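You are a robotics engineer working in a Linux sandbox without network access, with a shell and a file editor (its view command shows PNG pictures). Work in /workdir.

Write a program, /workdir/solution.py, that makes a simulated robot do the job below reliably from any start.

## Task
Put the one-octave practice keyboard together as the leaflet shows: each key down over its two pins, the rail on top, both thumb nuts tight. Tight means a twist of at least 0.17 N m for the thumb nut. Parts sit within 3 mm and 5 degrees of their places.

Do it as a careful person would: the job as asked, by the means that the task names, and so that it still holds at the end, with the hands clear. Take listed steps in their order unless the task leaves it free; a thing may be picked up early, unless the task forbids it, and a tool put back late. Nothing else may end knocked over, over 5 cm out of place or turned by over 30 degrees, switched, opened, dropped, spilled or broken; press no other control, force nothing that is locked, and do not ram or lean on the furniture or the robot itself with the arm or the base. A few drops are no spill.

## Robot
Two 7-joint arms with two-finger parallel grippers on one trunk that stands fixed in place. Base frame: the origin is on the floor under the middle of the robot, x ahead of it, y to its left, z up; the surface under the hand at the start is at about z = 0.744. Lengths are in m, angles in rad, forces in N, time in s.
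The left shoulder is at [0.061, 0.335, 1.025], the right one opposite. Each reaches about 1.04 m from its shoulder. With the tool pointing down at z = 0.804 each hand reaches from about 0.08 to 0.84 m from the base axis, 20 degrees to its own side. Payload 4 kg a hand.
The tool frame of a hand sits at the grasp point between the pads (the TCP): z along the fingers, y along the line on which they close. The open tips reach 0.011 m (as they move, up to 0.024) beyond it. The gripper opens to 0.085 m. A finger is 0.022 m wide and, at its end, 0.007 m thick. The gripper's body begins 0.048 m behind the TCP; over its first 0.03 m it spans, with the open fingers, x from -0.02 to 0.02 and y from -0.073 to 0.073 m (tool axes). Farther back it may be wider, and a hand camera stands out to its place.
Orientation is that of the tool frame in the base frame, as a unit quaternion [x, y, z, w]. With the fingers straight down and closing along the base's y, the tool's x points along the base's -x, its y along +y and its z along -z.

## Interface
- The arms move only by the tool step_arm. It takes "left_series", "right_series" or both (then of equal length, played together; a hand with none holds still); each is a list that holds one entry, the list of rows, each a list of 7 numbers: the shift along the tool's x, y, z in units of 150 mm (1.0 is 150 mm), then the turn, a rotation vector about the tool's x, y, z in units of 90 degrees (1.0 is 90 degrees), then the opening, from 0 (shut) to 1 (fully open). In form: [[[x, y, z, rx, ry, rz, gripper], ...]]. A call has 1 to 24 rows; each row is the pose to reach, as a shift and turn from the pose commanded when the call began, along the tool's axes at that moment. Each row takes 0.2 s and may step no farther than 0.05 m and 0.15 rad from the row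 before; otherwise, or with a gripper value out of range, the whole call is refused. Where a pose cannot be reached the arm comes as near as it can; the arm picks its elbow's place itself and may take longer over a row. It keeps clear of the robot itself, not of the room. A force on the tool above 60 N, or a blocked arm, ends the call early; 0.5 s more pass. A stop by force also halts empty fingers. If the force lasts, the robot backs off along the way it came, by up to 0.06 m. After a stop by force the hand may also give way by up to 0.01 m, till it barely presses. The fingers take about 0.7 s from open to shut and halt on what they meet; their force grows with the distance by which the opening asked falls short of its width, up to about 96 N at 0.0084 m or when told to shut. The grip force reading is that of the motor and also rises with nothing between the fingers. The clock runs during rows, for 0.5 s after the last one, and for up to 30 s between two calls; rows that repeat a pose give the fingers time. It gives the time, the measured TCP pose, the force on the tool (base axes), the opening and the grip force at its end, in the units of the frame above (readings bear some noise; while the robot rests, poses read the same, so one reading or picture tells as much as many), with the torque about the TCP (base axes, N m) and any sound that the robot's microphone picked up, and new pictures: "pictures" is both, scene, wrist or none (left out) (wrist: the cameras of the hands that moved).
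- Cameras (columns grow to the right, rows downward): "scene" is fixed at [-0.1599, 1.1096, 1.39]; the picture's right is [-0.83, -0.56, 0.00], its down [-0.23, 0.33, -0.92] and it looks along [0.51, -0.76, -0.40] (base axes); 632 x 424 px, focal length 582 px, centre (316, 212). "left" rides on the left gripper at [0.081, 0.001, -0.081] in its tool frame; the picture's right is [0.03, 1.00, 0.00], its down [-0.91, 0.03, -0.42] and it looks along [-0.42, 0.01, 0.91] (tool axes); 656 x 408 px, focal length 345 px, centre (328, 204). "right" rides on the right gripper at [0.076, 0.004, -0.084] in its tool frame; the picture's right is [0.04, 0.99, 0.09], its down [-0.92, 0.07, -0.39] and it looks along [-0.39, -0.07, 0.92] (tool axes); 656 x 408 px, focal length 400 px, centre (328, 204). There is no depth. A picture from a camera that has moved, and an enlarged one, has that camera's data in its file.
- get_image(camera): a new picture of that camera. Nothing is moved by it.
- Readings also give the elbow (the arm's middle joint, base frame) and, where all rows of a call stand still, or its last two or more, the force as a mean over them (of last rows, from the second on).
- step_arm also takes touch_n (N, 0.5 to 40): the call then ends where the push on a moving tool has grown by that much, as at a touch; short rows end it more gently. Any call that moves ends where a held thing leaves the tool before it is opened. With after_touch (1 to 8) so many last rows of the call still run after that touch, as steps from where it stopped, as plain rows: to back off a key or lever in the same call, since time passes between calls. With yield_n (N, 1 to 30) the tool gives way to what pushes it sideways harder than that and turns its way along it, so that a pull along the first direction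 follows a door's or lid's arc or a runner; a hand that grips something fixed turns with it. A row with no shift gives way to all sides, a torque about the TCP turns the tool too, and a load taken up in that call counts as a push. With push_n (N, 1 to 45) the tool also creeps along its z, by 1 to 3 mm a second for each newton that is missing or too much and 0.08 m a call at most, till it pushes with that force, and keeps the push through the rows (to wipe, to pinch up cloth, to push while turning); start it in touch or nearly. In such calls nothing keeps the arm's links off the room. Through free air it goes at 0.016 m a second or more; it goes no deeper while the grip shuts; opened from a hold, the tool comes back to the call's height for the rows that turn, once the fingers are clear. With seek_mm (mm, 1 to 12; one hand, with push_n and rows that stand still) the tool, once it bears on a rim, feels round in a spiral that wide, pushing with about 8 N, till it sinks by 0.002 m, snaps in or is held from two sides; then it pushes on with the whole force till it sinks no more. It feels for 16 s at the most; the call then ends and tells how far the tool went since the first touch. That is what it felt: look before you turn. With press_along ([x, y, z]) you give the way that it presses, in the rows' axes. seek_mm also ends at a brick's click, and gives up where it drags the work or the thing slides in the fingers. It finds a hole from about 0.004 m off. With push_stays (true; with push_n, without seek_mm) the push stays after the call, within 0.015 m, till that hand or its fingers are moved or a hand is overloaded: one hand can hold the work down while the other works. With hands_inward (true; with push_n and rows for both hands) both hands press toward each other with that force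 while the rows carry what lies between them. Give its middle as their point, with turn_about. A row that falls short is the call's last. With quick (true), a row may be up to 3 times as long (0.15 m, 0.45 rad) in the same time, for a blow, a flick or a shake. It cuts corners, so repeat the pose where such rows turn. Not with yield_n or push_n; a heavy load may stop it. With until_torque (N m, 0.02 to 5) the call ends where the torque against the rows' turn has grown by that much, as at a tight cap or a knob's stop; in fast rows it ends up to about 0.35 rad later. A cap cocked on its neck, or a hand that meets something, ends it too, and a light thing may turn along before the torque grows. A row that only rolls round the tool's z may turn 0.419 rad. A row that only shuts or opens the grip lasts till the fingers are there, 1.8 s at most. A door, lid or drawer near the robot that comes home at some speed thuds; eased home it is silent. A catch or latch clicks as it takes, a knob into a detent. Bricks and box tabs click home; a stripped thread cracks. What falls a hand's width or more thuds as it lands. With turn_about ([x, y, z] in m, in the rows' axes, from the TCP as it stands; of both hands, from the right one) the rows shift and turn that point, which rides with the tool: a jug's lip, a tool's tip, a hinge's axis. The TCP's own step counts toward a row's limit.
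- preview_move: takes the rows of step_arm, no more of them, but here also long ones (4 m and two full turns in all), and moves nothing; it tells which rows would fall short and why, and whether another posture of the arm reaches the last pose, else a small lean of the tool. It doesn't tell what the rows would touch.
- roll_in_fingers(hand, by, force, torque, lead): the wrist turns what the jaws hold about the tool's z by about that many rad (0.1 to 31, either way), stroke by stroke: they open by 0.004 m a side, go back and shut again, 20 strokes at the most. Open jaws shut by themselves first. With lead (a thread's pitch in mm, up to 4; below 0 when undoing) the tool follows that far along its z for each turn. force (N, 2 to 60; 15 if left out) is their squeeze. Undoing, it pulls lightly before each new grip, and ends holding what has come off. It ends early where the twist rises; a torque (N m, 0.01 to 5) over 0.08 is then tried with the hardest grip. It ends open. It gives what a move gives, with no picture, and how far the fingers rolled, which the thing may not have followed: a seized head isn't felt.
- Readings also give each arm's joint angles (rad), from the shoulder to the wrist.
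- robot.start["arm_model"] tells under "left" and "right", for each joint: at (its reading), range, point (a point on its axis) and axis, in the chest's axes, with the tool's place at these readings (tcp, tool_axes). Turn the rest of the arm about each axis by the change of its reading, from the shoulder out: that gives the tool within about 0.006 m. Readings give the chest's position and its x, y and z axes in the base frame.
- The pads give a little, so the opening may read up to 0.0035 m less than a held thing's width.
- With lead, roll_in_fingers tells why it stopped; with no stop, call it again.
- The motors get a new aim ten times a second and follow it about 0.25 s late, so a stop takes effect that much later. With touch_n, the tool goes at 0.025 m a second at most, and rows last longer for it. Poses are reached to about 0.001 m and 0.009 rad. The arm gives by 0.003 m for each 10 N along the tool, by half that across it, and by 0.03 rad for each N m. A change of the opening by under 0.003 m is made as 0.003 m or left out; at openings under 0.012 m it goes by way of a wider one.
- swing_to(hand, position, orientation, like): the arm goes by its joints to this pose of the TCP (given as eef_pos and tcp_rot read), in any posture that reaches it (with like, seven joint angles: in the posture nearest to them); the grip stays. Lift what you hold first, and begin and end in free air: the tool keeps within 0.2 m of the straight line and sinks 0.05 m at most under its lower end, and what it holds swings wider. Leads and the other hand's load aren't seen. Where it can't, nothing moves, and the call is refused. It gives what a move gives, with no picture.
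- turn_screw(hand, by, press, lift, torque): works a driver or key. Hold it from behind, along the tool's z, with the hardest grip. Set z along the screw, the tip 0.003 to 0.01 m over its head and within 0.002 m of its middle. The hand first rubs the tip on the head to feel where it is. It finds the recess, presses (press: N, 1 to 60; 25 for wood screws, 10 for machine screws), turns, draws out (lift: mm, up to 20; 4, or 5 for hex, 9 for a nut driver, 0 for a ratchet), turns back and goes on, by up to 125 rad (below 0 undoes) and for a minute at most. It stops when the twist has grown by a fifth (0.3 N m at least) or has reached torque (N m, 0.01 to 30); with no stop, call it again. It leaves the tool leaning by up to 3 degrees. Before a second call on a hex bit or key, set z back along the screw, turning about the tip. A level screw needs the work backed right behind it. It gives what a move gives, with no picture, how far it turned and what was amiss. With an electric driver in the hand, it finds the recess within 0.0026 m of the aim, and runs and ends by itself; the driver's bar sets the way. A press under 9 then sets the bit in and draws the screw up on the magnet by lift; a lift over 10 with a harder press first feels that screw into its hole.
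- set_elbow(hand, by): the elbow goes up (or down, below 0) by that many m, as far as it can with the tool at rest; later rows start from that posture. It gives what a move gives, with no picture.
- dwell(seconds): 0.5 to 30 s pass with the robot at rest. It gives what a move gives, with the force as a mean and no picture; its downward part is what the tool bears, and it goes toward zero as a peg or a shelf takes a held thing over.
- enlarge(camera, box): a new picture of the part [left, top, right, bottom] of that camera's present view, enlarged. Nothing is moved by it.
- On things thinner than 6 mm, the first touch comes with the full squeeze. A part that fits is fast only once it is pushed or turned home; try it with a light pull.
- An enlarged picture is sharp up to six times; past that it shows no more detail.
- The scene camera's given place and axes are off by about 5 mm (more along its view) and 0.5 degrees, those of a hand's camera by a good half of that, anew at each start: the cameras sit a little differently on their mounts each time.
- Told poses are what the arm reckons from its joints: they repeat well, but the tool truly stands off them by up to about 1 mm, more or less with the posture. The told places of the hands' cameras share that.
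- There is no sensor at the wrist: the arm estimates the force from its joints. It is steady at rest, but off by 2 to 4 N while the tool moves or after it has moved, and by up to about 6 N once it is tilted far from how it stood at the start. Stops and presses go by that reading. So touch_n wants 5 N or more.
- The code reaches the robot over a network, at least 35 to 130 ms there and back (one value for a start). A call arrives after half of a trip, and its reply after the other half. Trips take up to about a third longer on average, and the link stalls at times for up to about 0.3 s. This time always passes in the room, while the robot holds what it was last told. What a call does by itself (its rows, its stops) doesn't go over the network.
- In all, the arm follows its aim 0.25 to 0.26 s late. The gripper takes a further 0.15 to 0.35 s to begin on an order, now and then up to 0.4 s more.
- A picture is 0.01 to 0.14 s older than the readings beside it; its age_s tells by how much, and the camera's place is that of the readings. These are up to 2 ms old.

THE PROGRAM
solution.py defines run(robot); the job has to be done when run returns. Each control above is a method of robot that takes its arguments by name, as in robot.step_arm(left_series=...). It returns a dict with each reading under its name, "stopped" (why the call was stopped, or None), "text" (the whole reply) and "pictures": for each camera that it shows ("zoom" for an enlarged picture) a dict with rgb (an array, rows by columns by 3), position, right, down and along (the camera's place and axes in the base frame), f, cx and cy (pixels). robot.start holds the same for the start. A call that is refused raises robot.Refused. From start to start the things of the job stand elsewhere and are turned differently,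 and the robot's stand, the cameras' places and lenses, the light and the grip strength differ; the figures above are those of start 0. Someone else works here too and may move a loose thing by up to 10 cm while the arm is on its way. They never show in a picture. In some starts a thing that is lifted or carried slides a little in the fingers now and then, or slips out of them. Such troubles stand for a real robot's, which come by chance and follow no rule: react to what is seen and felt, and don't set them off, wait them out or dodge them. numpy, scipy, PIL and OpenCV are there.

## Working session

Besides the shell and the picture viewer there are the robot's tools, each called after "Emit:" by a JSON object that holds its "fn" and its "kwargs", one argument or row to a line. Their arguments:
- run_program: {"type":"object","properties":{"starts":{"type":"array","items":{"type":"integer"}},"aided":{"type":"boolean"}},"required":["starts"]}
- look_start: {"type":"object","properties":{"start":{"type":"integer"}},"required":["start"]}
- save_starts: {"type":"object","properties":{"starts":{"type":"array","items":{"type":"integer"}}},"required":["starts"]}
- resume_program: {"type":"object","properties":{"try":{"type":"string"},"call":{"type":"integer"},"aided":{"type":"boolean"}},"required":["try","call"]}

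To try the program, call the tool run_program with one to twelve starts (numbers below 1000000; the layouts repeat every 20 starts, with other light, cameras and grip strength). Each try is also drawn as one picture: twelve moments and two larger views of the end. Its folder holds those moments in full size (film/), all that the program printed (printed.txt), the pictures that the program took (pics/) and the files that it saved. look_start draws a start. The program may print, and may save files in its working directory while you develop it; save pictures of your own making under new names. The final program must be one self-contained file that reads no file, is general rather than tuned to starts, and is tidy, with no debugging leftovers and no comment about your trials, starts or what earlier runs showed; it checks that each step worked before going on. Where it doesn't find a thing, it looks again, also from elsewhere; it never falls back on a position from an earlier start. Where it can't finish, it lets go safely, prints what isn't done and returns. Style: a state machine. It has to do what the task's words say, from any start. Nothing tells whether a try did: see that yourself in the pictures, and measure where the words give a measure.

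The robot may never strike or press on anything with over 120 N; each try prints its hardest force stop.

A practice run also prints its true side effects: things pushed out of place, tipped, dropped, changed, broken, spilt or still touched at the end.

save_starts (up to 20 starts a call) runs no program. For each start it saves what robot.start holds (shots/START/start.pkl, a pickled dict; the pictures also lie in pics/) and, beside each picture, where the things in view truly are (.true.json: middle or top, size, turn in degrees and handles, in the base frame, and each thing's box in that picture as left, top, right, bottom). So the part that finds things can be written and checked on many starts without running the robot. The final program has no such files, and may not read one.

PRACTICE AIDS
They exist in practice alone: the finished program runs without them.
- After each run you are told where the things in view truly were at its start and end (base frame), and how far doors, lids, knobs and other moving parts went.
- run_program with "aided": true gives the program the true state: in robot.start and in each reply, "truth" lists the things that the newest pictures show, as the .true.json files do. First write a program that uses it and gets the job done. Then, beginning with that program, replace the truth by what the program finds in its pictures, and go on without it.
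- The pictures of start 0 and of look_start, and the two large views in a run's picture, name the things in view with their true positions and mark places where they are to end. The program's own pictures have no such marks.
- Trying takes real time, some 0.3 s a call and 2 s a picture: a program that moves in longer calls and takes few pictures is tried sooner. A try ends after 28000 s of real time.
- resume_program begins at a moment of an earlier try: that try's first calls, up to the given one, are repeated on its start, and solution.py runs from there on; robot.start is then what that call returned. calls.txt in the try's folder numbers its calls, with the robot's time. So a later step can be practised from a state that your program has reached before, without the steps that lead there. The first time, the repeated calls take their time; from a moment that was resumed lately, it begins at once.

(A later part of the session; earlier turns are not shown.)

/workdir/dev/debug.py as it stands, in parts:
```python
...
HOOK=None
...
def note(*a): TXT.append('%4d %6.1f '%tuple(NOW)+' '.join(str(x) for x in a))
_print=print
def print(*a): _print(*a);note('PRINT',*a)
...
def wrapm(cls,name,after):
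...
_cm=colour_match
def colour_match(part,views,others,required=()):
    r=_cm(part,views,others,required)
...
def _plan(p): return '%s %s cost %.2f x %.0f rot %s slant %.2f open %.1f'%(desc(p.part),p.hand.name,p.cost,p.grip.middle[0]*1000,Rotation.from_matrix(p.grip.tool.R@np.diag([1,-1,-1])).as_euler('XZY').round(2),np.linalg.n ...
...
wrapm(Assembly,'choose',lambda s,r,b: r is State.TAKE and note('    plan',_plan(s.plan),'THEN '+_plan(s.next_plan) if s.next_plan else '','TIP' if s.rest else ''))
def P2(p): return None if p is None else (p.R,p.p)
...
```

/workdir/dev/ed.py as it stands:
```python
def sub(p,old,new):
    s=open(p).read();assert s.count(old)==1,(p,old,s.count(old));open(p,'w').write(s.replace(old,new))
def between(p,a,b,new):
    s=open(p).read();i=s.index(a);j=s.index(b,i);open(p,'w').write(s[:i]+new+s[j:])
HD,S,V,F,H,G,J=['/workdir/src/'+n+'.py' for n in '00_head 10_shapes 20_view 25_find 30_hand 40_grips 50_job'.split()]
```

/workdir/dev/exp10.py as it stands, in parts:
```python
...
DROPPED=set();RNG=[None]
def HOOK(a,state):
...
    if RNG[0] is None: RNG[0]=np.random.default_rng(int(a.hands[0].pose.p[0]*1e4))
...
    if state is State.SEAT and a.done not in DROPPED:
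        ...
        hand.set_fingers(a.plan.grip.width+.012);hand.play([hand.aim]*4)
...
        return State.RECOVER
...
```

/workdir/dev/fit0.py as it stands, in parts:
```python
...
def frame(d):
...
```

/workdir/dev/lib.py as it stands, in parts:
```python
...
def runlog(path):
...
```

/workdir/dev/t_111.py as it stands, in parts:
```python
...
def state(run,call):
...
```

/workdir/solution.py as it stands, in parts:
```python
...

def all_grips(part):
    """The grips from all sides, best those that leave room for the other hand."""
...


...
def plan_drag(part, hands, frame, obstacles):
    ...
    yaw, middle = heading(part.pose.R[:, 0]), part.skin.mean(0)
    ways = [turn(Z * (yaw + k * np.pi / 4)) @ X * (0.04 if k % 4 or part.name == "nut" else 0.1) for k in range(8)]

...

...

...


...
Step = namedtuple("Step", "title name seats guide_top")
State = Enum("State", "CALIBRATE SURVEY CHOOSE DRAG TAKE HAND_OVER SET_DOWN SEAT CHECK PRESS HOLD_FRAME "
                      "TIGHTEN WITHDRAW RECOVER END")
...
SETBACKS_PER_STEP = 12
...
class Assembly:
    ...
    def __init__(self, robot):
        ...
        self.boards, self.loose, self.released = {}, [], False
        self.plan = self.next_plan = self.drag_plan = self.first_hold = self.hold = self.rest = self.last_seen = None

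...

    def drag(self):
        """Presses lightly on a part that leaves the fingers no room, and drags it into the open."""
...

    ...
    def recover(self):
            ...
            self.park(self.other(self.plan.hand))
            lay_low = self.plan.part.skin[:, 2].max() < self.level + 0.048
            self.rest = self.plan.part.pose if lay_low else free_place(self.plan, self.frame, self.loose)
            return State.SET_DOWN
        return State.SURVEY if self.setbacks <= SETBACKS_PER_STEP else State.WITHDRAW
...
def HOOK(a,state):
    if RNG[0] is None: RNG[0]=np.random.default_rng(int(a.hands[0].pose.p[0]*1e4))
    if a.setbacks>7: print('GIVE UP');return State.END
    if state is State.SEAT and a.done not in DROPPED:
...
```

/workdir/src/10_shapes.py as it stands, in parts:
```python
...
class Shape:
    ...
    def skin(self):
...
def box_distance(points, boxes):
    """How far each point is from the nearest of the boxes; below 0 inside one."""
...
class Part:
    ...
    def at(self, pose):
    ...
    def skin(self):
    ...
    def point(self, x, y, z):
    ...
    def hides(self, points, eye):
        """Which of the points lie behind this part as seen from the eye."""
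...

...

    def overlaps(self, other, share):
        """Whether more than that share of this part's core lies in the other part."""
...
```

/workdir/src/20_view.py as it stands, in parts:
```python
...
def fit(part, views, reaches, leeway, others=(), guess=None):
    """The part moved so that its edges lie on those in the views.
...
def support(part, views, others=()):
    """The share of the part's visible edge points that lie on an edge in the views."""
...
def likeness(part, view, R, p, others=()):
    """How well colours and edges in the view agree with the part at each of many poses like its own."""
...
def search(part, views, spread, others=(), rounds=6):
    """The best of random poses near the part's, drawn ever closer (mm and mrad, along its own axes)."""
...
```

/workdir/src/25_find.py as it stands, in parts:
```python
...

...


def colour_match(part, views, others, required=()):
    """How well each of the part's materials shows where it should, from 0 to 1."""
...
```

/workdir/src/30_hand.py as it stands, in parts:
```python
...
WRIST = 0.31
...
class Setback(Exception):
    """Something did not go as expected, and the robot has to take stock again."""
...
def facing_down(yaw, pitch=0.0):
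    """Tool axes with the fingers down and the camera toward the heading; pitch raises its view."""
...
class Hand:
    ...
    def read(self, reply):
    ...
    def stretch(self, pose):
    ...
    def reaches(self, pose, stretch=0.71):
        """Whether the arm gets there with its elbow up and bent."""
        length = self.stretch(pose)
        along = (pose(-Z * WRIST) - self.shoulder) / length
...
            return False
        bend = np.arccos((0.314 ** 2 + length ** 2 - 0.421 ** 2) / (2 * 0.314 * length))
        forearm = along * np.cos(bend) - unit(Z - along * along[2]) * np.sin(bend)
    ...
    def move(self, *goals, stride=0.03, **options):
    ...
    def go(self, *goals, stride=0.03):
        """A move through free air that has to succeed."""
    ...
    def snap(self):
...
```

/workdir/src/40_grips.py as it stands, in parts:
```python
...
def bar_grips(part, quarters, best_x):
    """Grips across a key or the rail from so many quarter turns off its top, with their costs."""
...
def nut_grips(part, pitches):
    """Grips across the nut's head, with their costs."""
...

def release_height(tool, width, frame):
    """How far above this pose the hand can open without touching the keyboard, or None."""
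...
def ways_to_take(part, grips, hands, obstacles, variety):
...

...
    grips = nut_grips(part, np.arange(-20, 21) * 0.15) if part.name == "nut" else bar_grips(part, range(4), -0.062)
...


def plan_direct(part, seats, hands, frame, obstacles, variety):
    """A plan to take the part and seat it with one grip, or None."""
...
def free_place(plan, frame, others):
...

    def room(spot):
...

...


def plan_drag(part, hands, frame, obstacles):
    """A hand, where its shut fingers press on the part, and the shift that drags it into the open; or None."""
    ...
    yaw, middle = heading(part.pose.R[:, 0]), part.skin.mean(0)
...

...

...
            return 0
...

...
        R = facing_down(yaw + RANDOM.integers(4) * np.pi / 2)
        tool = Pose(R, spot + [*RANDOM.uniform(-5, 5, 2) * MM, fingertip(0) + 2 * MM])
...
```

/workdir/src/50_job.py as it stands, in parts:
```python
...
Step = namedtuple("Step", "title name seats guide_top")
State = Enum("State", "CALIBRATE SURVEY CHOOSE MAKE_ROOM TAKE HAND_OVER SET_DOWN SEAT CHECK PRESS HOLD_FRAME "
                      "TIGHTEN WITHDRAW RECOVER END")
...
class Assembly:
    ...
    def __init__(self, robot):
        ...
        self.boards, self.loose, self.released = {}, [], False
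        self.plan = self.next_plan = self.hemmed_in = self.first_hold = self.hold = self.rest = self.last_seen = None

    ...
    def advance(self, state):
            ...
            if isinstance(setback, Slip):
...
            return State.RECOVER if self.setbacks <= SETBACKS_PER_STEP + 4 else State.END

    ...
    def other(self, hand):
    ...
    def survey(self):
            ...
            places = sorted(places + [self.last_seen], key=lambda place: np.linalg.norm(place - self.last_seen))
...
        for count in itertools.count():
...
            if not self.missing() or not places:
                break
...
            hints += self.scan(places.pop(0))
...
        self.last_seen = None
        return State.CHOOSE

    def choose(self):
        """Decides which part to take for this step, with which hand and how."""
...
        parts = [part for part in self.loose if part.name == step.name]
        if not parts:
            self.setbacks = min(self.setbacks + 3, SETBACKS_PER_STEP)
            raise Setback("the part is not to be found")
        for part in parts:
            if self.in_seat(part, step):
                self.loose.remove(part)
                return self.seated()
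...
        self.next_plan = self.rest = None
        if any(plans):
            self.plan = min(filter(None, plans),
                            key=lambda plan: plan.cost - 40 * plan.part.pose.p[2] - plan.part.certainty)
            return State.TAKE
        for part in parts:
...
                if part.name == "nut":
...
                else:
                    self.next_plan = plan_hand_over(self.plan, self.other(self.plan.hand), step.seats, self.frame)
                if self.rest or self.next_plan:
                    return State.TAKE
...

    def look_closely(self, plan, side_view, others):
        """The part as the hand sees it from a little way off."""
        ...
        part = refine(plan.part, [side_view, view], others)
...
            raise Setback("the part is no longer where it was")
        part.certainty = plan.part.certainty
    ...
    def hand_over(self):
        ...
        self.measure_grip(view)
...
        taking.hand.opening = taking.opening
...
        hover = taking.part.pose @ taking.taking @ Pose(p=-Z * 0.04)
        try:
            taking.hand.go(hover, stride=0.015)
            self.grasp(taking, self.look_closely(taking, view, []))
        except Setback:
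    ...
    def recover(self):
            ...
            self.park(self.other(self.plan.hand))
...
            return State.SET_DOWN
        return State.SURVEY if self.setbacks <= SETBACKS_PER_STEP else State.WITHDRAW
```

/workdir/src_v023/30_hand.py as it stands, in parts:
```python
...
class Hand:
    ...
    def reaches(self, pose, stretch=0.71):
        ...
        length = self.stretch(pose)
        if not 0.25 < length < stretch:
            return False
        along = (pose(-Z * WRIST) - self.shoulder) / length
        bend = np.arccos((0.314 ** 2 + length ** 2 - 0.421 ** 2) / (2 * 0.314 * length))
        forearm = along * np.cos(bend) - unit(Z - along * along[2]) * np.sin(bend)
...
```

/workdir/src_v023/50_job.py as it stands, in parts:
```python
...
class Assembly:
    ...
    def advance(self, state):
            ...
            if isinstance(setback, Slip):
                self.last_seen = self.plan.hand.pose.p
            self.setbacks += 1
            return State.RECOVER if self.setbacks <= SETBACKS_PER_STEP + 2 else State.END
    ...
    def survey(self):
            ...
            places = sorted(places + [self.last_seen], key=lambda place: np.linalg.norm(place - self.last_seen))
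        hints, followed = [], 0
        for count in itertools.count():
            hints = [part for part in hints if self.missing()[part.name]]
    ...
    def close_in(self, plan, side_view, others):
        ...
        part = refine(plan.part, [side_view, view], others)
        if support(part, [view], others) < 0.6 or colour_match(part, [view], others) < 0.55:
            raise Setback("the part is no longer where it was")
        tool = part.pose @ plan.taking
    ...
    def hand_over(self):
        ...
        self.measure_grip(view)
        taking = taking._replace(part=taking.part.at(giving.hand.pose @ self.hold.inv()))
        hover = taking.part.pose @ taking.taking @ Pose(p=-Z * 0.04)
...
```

```bash
cd /workdir && cat > /tmp/e10.py <<'E'
exec(open('/workdir/dev/ed.py').read())
sub(J,'''                self.last_seen = self.plan.hand.pose.p
''','''                self.last_seen, self.released = self.plan.hand.pose.p, True
''')
sub(J,'''        if support(part, [view], others) < 0.6 or colour_match(part, [view], others) < 0.55:
''','''        value = support(part, [view], others)
        if value < 0.6 or value + colour_match(part, [view], others) < 1.25:
''')
sub(H,'''        if not 0.25 < length < stretch:
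            return False
        along = (pose(-Z * WRIST) - self.shoulder) / length
''','''        along = (pose(-Z * WRIST) - self.shoulder) / length
        if not 0.25 < length < stretch or heading(along) * self.side < -1.15:
            return False
''')
# survey
between(J,'        hints, followed = [], 0\n','    def drag(','''        hints, followed = [], []
        for count in itertools.count():
            hints = sorted((part for part in hints if self.missing()[part.name]), key=lambda part: part.certainty)
            if not self.missing() or not places:
                break
            if hints and len(followed) < 4 and (count >= 4 or self.last_seen is not None):
                followed.append(hints.pop())
                places.insert(0, followed[-1].skin.mean(0))
            hints += self.scan(places.pop(0))
        if all(part.name != self.step.name for part in self.loose):
            likely = [part for part in hints + followed if part.name == self.step.name and part.certainty > 0.5]
            self.loose += sorted(likely, key=lambda part: part.certainty)[-1:]
        self.last_seen = None
        return State.CHOOSE

    def choose(self):
        """Decides which part to take for this step, with which hand and how."""
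        step, variety = self.step, 0.12 * self.setbacks ** 1.5
        parts = [part for part in self.loose if part.name == step.name]
        if not parts:
            self.setbacks = min(self.setbacks + 3, SETBACKS_PER_STEP)
            raise Setback("the part is not to be found")
        for part in parts:
            if self.in_seat(part, step):
                self.loose.remove(part)
                return self.seated()
        parts = [part for part in parts if self.frame.hides(part.skin - Z * 0.1, part.pose.p + Z * 9).any()] or parts
        plans = [plan_direct(part, step.seats, self.hands, self.frame, self.obstacles(part), variety) for part in parts]
        self.next_plan = self.rest = None
        if any(plans):
            self.plan = min(filter(None, plans),
                            key=lambda plan: plan.cost - 40 * plan.part.pose.p[2] - plan.part.certainty)
            return State.TAKE
        for part in parts:
            for self.plan in any_ways_to_take(part, self.hands, self.obstacles(part), variety):
                if part.name == "nut":
                    self.rest = plan_tip_over(self.plan, self.obstacles(part))
                else:
                    self.next_plan = plan_hand_over(self.plan, self.other(self.plan.hand), step.seats, self.frame)
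                if self.rest or self.next_plan:
                    return State.TAKE
        self.hemmed_in = parts[RANDOM.integers(len(parts))]
        return State.MAKE_ROOM

    def make_room(self):
        """Frees a part that cannot be gripped as needed: puts it or a neighbour aside, or drags it into the open."""
        wanted = self.hemmed_in
        for part in sorted((part for part in self.loose if wanted.distance(part) < 0.012), key=wanted.distance):
            for self.plan in any_ways_to_take(part, self.hands, self.obstacles(part), 0.2 * self.setbacks):
                self.rest = free_place(self.plan, self.frame, self.loose)
                return State.TAKE
        drag = plan_drag(wanted, self.hands, self.frame, self.obstacles(wanted))
        self.loose.remove(wanted)
        self.last_seen = wanted.skin.mean(0)
        if drag is None:
            raise Setback("there is no way to grip the part")
        hand, tool, shift = drag
        self.last_seen += shift / 2
        self.bear_on(hand, tool, 8)
        hand.move(hand.aim.shifted(shift), stride=0.007, push_n=8)
        return State.RECOVER

''')
between(J,'    def drag(','    def look_closely(','')
sub(J,'CHOOSE DRAG TAKE','CHOOSE MAKE_ROOM TAKE')
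sub(J,'self.drag_plan = self.first_hold','self.hemmed_in = self.first_hold')
between(J,'''        taking = taking._replace(part=taking.part.at(giving''','''        try:
            taking.hand.go(hover''','''        part = taking.part.at(giving.hand.pose @ self.hold.inv())
        taking.hand.opening = taking.opening
        self.travel(taking.hand, part.pose @ taking.taking @ Pose(p=-Z * 0.16))
        taking = taking._replace(part=drooped(part, giving.grip, [view, taking.hand.snap()]))
        hover = taking.part.pose @ taking.taking @ Pose(p=-Z * 0.04)
''')
sub(F,'''def colour_match(''','''def drooped(part, grip, views):
    """A held part as it hangs in the views: it may have swivelled between the jaws."""
    pivot = part.pose(grip.middle)
    turns = turn(np.outer(np.linspace(-0.6, 0.6, 241), part.pose.R @ grip.tool.R[:, 1]))
    R, p = turns @ part.pose.R, pivot + turns @ (part.pose.p - pivot)
    best = likeness(part, views[-1], R, p).argmax()
    starts = [search(part.at(Pose(R[best], p[best])), views, (3, 3, 3, 50, 30, 30))[0] for _ in range(3)]
    fits = [fit(start, views, (2, 2, 1.5, 1, 1), (4, 4, 4, 50, 50, 50)) for start in [part] + starts]
    return max(fits, key=lambda fitted: support(fitted, views))


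def colour_match(''')
sub(J,'''            lay_low = self.plan.part.skin[:, 2].max() < self.level + 0.048
            self.rest = self.plan.part.pose if lay_low else free_place(self.plan, self.frame, self.loose)
''','''            origin = self.plan.part.pose
            lay_well = origin.R[2, 2] > 0.98 and origin.p[2] < self.level + 0.02 and self.plan.cost < 1
            self.rest = origin if lay_well and self.rest is not origin else free_place(self.plan, self.frame, self.loose)
''')
sub(S,'''    def overlaps(''','''    def distance(self, other):
        """How far the other part's surface is from this part; below 0 where it reaches into it."""
        return box_distance(self.pose.inv()(other.skin), self.shape.boxes * self.scale).min()

    def overlaps(''')
between(G,'def all_grips(','def release_height','')
sub(G,'''def plan_direct(''','''def any_ways_to_take(part, hands, obstacles, variety):
    """Plans to take the part from any side, first those that leave room for the other hand."""
    grips = nut_grips(part, np.arange(-20, 21) * 0.15) if part.name == "nut" else bar_grips(part, range(4), -0.062)
    return itertools.islice(ways_to_take(part, grips, hands, obstacles, variety), 200)


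def plan_direct(''')
between(G,'''    def room(spot):''','def plan_drag','''    def room(spot):
        return hand.reaches(spot @ hold, 0.69), min(thing.distance(part.at(spot)) for thing in [frame] + others)

    return max((Pose(R, frame.point(-20, y * hand.side, 20)) for y in range(150, 460, 5)), key=room)


''')
between(G,'''    ways = [turn(Z''','''        R = facing_down(yaw + RANDOM''','''    steps = [(k, 0.04) for k in range(8)] + [(k, far) for k in (0, 4) for far in (0.08, 0.12, 0.2) if part.name != "nut"]

    def crowding(shift):
        return max(0, *(-thing.distance(part.at(part.pose.shifted(shift + Z * 3 * MM))) for thing in obstacles))

    def promise(shift):
        before, after = (abs(frame.pose.inv()(at)[0] - 0.01) for at in (middle, middle + shift))
        blocked = any(crowding(shift * t) > crowding(0) + 3 * MM for t in (0.25, 0.5, 0.75, 1))
        if blocked or after > max(0.14, before):
            return 0
        ways = any_ways_to_take(part.at(part.pose.shifted(0.85 * shift)), hands, obstacles, 0)
        return sum(0.75 - way.hand.stretch(way.part.pose @ way.taking) for way in ways) * RANDOM.uniform(0.5, 1)

    shifts = [turn(Z * (yaw + k * np.pi / 4)) @ X * length for k, length in steps]
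    best, shift = max(((promise(shift), shift) for shift in shifts), key=lambda entry: entry[0])
    for spot in RANDOM.choice(part.skin[np.linalg.norm(part.skin - middle, axis=1) < 0.1], 2000 if best else 0):
''')
sub('/workdir/dev/debug.py',"wrapm(Assembly,'choose',","wrapm(Assembly,'make_room',lambda s,r,b: r is State.TAKE and note('    plan ASIDE',_plan(s.plan),s.rest.p))\nwrapm(Assembly,'choose',")
s=open('/workdir/dev/exp10.py').read()
s=s.replace("def HOOK(a,state):","def HOOK(a,state):\n    try: return HOOK2(a,state)\n    except Setback as e: print('hook',e);a.last_seen=a.plan.hand.pose.p;return State.RECOVER\ndef HOOK2(a,state):").replace(";a.last_seen=hand.pose.p",";a.last_seen=hand.pose.p;a.released=True").replace('a.setbacks>7','a.setbacks>9')
open('/workdir/dev/exp10.py','w').write(s)
E
python /tmp/e10.py; cat > /tmp/t.py <<'E'
exec(open('dev/t_111.py').read())
V=runlog('025_start10');a=state('025_start10',234);p=V[61].parts[0];q=drooped(p,a.plan.grip,V[61:63]);print(q.pose.minus(p.pose)*1000,support(q,[V[61]]),support(q,[V[62]]))
for run,call in(('025_start7',219),('025_start15',66),('025_start15',72),('025_start15',-1),('025_start3',122),('025_start4',198),('025_start4',89)):
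    S=pickle.load(open('runs/%s/out.pkl'%run,'rb'))['snaps']
    if call<0:call=max(k for k in S if S[k]['state']=='CHOOSE')
    a=state(run,call);t=time.time();r=a.choose();o=''
    if r is State.MAKE_ROOM:
        w=a.hemmed_in;nb=[(p.name,round(w.distance(p)*1000),len(list(any_ways_to_take(p,a.hands,a.obstacles(p),0)))) for p in a.loose if w.distance(p)<.012]
        d=plan_drag(w,a.hands,a.frame,a.obstacles(w));o=(nb,d and (d[0].name,d[2]@a.frame.pose.R))
    _print(run,call,r,o,'%.0fs'%(time.time()-t))
E
python /tmp/t.py
```

```text
[   4.05   14.82  -14.41   -5.   -119.25 -123.41] 0.6 0.8169934640522876
025_start7 219 State.MAKE_ROOM ([('A', 0, 200), ('F', 0, 0)], ('left', array([-0.04,  0.  ,  0.  ]))) 26s
025_start15 66 State.MAKE_ROOM ([('D', 10, 200), ('C', -1, 0)], ('left', array([-0.08, -0.  ,  0.  ]))) 14s
025_start15 72 State.MAKE_ROOM ([('D', 11, 200), ('C', -1, 0)], ('left', array([-0.08, -0.  , -0.  ]))) 12s
025_start15 111 State.MAKE_ROOM ([('D', 9, 200), ('C', -1, 0)], ('left', array([ 0.04, -0.  , -0.  ]))) 9s
025_start3 122 State.MAKE_ROOM ([('A', 3, 200), ('B', 1, 0), ('D', 0, 0)], ('left', array([-0.04,  0.  ,  0.  ]))) 18s
025_start4 198 State.MAKE_ROOM ([('E', -1, 200), ('D', 0, 0)], ('left', array([-0.08,  0.  ,  0.  ]))) 13s
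025_start4 89 State.MAKE_ROOM ([('E', 0, 168), ('C', 0, 0)], ('left', array([-0.08,  0.  ,  0.  ]))) 22s
```

```bash
cd /workdir && wc -l src/*.py && cat dev/build.sh && cat dev/final.py && cat dev/debug.py && cat dev/exp10.py
```

```text
   81 src/00_head.py
  248 src/10_shapes.py
  245 src/20_view.py
  232 src/25_find.py
  163 src/30_hand.py
  196 src/40_grips.py
  541 src/50_job.py
 1706 total
#!/bin/sh
cd /workdir; cat src/*.py $@ > solution.py; python -m py_compile solution.py; wc -l solution.py
def run(robot):
    Assembly(robot).run()
import pickle,time,os,traceback,warnings
warnings.filterwarnings('ignore','Gimbal')
np.set_printoptions(precision=2,suppress=True,linewidth=200)
RESUME=None
HOOK=None
SETB=[0];MAXSETB=5
LOG=[];TXT=[];NOW=[0,0]
def note(*a): TXT.append('%4d %6.1f '%tuple(NOW)+' '.join(str(x) for x in a))
_print=print
def print(*a): _print(*a);note('PRINT',*a)
def mark(*P): LOG[-1]['parts']+=[(p.name,p.pose.R,p.pose.p,p.scale) for p in P]
def desc(p): return '%s(%.0f %.0f %.0f h%.0f t%.0f q%.2f)'%(p.name,*(p.pose.p*1000),np.degrees(heading(p.pose.R[:,0])),np.degrees(np.arccos(np.clip(p.pose.R[2,2],-1,1))),p.certainty)
class Spy:
    def __init__(s,r): s.r=r;s.start=r.start;s.Refused=r.Refused
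    def __getattr__(s,n):
        def f(**k):
            r=getattr(s.r,n)(**k);NOW[0]+=1;NOW[1]=r.get('time_s',NOW[1])
            ex=[l for l in r['text'].split('\n') if not l.startswith(('left','right','chest','time','stop','truth','pic','the pic'))]
            if r['stopped'] or n!='step_arm' or (ex and not r['pictures']): note('   ',n,(r['stopped'] or '')[:110],ex,[r.get(h+'_eef_pos') for h in('left','right') if h+'_series' in k or k.get('hand')==h])
            return r
        return f
def wrapm(cls,name,after):
    old=getattr(cls,name)
    def f(s,*a,**k):
        b=dict(s.__dict__);r=old(s,*a,**k);after(s,r,b,*a,**k);return r
    setattr(cls,name,f)
STATE=['']
def _snap(s,v,b):
    p=s.reply['pictures'][s.name];LOG.append(dict(tag=STATE[0],hand=s.name,pic=p,gap=s.gap,parts=[],truth=s.reply.get('truth')));v.n=len(LOG)-1
wrapm(Hand,'snap',_snap)
wrapm(Hand,'play',lambda s,r,b,P,**k: r or s.reply['stopped'] or note('    SHORT',s.name,P[-1].p,s.pose.minus(P[-1])*1000,s.reply[s.name+'_joint angles']))
wrapm(Hand,'squeeze',lambda s,r,b,w: note('    squeeze pic',len(LOG)-1,'%.1f'%(w*1000),s.gap,s.reply[s.name+'_finger_force'],s.reply[s.name+'_contact_force']))
wrapm(Assembly,'measure_grip',lambda s,r,b,v: (mark(r),note('    grip pic',v.n,s.hold.minus(s.plan.grip.tool)*1000,'%.2f'%support(r,[v]))))
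wrapm(Assembly,'track_frame',lambda s,r,b,V,o=(): (mark(s.frame),note('    frame pic',V[-1].n,r,s.frame.pose.minus(b['frame'].pose)*1000,'%.2f'%support(s.frame,V,o))))
wrapm(Assembly,'measure_seated',lambda s,r,b,st,V,f: (mark(r[0]),note('    seated pic',V[-1].n,st.name,misfit(r[0],f.pose@st.seats[0])*1000,(f.pose@st.seats[0]).inv()(r[0].pose.p)*1000,'%.2f col %.2f'%(r[1],_cm(r[0],V,[f])))))
wrapm(Assembly,'scan',lambda s,r,b,p,*a: (mark(*s.loose),note('    scan pic',len(LOG)-1,p,'new',*[desc(q) for q in s.loose if q not in b['loose']],'gone',*[desc(q) for q in b['loose'] if q not in s.loose],'hints',*[desc(q) for q in r],*[desc(q) for k,q in s.boards.items() if q and not b['boards'].get(k)])))
wrapm(Assembly,'lower',lambda s,r,b,*a: note('    lower',r,s.plan.hand.pose.minus(s.seated_tool())*1000,s.plan.hand.reply[s.plan.hand.name+'_contact_force']))
_cm=colour_match
def colour_match(part,views,others,required=()):
    r=_cm(part,views,others,required)
    if not required: mark(part);note('    close pic',views[0].n,desc(part),'sup %.2f col %.2f'%(support(part,views,others),r))
    return r
_rf=refine
def refine(part,views,others):
    r=_rf(part,views,others);LOG[views[0].n]['parts'].append((r.name,r.pose.R,r.pose.p,r.scale));note('    refine',r.pose.minus(part.pose)*1000,'%.2f'%support(r,views[:1],others));return r
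def _plan(p): return '%s %s cost %.2f x %.0f rot %s slant %.2f open %.1f'%(desc(p.part),p.hand.name,p.cost,p.grip.middle[0]*1000,Rotation.from_matrix(p.grip.tool.R@np.diag([1,-1,-1])).as_euler('XZY').round(2),np.linalg.norm(p.taking.minus(p.grip.tool)[3:]),p.opening*1000)
wrapm(Assembly,'make_room',lambda s,r,b: r is State.TAKE and note('    plan ASIDE',_plan(s.plan),s.rest.p))
wrapm(Assembly,'choose',lambda s,r,b: r is State.TAKE and note('    plan',_plan(s.plan),'THEN '+_plan(s.next_plan) if s.next_plan else '','TIP' if s.rest else ''))
def P2(p): return None if p is None else (p.R,p.p)
def freeze(a,state):
    pl=lambda p: p and (p.cost,(p.part.name,P2(p.part.pose)),a.hands.index(p.hand),(P2(p.grip.tool),p.grip.middle,p.grip.width),P2(p.taking),p.opening,P2(p.seat))
    return dict(boards={s:(b.name,P2(b.pose)) for s,b in a.boards.items() if b},state=state.name,frame=a.frame and (P2(a.frame.pose),a.frame.scale),level=a.level,done=a.done,setbacks=a.setbacks,loose=[(p.name,P2(p.pose)) for p in a.loose],plan=pl(a.plan),next_plan=pl(a.next_plan),rest=P2(a.rest),hold=P2(a.hold),last_seen=a.last_seen,hands=[(P2(h.camera.mount),P2(h.camera.error),h.opening,h.gripping) for h in a.hands])
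def thaw(a,d):
    Q=lambda p: p and Pose(*p);k=d['frame'][1];a.frame=Part('frame',Q(d['frame'][0]),k);a.steps=leaflet(k)
    for i in range(d['done']): a.step_done(a.step.seats[0].shifted(Z*(-.005 if a.step.name=='nut' else 0)))
    a.level,a.setbacks,a.last_seen,a.rest=d['level'],d['setbacks'],d['last_seen'],Q(d['rest']);a.loose=[Part(n,Q(p),k) for n,p in d['loose']]
    def pl(p):
        if not p:return None
        part=Part(p[1][0],Q(p[1][1]),k);part=([q for q in a.loose if np.allclose(q.pose.p,part.pose.p)]+[part])[0]
        return Plan(p[0],part,a.hands[p[2]],Grip(Q(p[3][0]),*p[3][1:]),Q(p[4]),p[5],Q(p[6]))
    a.plan,a.next_plan=pl(d['plan']),pl(d['next_plan']);a.hold=a.first_hold=Q(d.get('hold')) or a.plan and a.plan.grip.tool
    for p in a.loose:p.certainty=.85
    a.boards={s:Part(n,Q(p),k) for s,(n,p) in d.get('boards',{}).items()}
    for h,(m,e,o,g) in zip(a.hands,d['hands']): h.camera.mount,h.camera.error,h.opening,h.gripping=Q(m),Q(e),o,g
    return State[d['state']]
def run(robot):
    snaps={}
    if RESUME:
        old=pickle.load(open('/workdir/runs/%s/out.pkl'%RESUME[0],'rb'));robot.start['pictures']=old['pictures'];NOW[0]=RESUME[1]
    a=Assembly(Spy(robot));state=thaw(a,old['snaps'][RESUME[1]]) if RESUME else State.CALIBRATE
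    t0=time.time();c0=time.process_time()
    try:
        while state is not State.END:
            if HOOK: state=HOOK(a,state)
            if state is State.END: break
            STATE[0]=state.name+' '+a.step.title;note(STATE[0],*[h.joints[[0,1,2,5,6]] for h in a.hands] if state.name in('SEAT','CHOOSE','HAND_OVER','SET_DOWN') else '');snaps.setdefault(NOW[0],freeze(a,state));n=a.setbacks
            state=a.advance(state)
            if state is State.RECOVER: note('SETBACK');SETB[0]+=1
            if SETB[0]>MAXSETB: print('DEV ABORT');break
        print('DONE',a.done,'pics',len(LOG),'real %.0f cpu %.0f'%(time.time()-t0,time.process_time()-c0))
    finally:
        open('log.txt','w').write('\n'.join(TXT)+'\n')
        for e in LOG: e['pic']=dict(e['pic'],rgb=cv2.imencode('.png',e['pic']['rgb'])[1])
        pickle.dump(dict(log=LOG,snaps=snaps,start={k:v for k,v in robot.start.items() if k!='pictures'},pictures=robot.start['pictures'],cams={h.name:[P2(h.camera.mount),P2(h.camera.error)] for h in a.hands}),open('out.pkl','wb'))
MAXSETB=70
DROPPED=set();RNG=[None]
def HOOK(a,state):
    try: return HOOK2(a,state)
    except Setback as e: print('hook',e);a.last_seen=a.plan.hand.pose.p;return State.RECOVER
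def HOOK2(a,state):
    if RNG[0] is None: RNG[0]=np.random.default_rng(int(a.hands[0].pose.p[0]*1e4))
    if a.setbacks>9: print('GIVE UP');return State.END
    if state is State.SEAT and a.done not in DROPPED:
        DROPPED.add(a.done)
        if a.done<12 and RNG[0].random()<.4: return state
        hand=a.plan.hand;P=hand.path([a.raised(a.seated_tool(),a.load())],.01)
        if hand.aim.R[:,0]@P[-1].R[:,0]<.7 and a.step.name!='nut':
            a.travel(hand,Pose(P[-1].R,(hand.aim.p+P[-1].p)/2),a.load());P=hand.path([P[-1]],.01)
        f=RNG[0].uniform(.15,1);hand.go(P[int(f*len(P))])
        hand.set_fingers(a.plan.grip.width+.012);hand.play([hand.aim]*4)
        note('DROP',a.step.title,'%.2f'%f,a.frame.pose.inv()(hand.pose.p)*1000);a.last_seen=hand.pose.p;a.released=True
        return State.RECOVER
    return state
```

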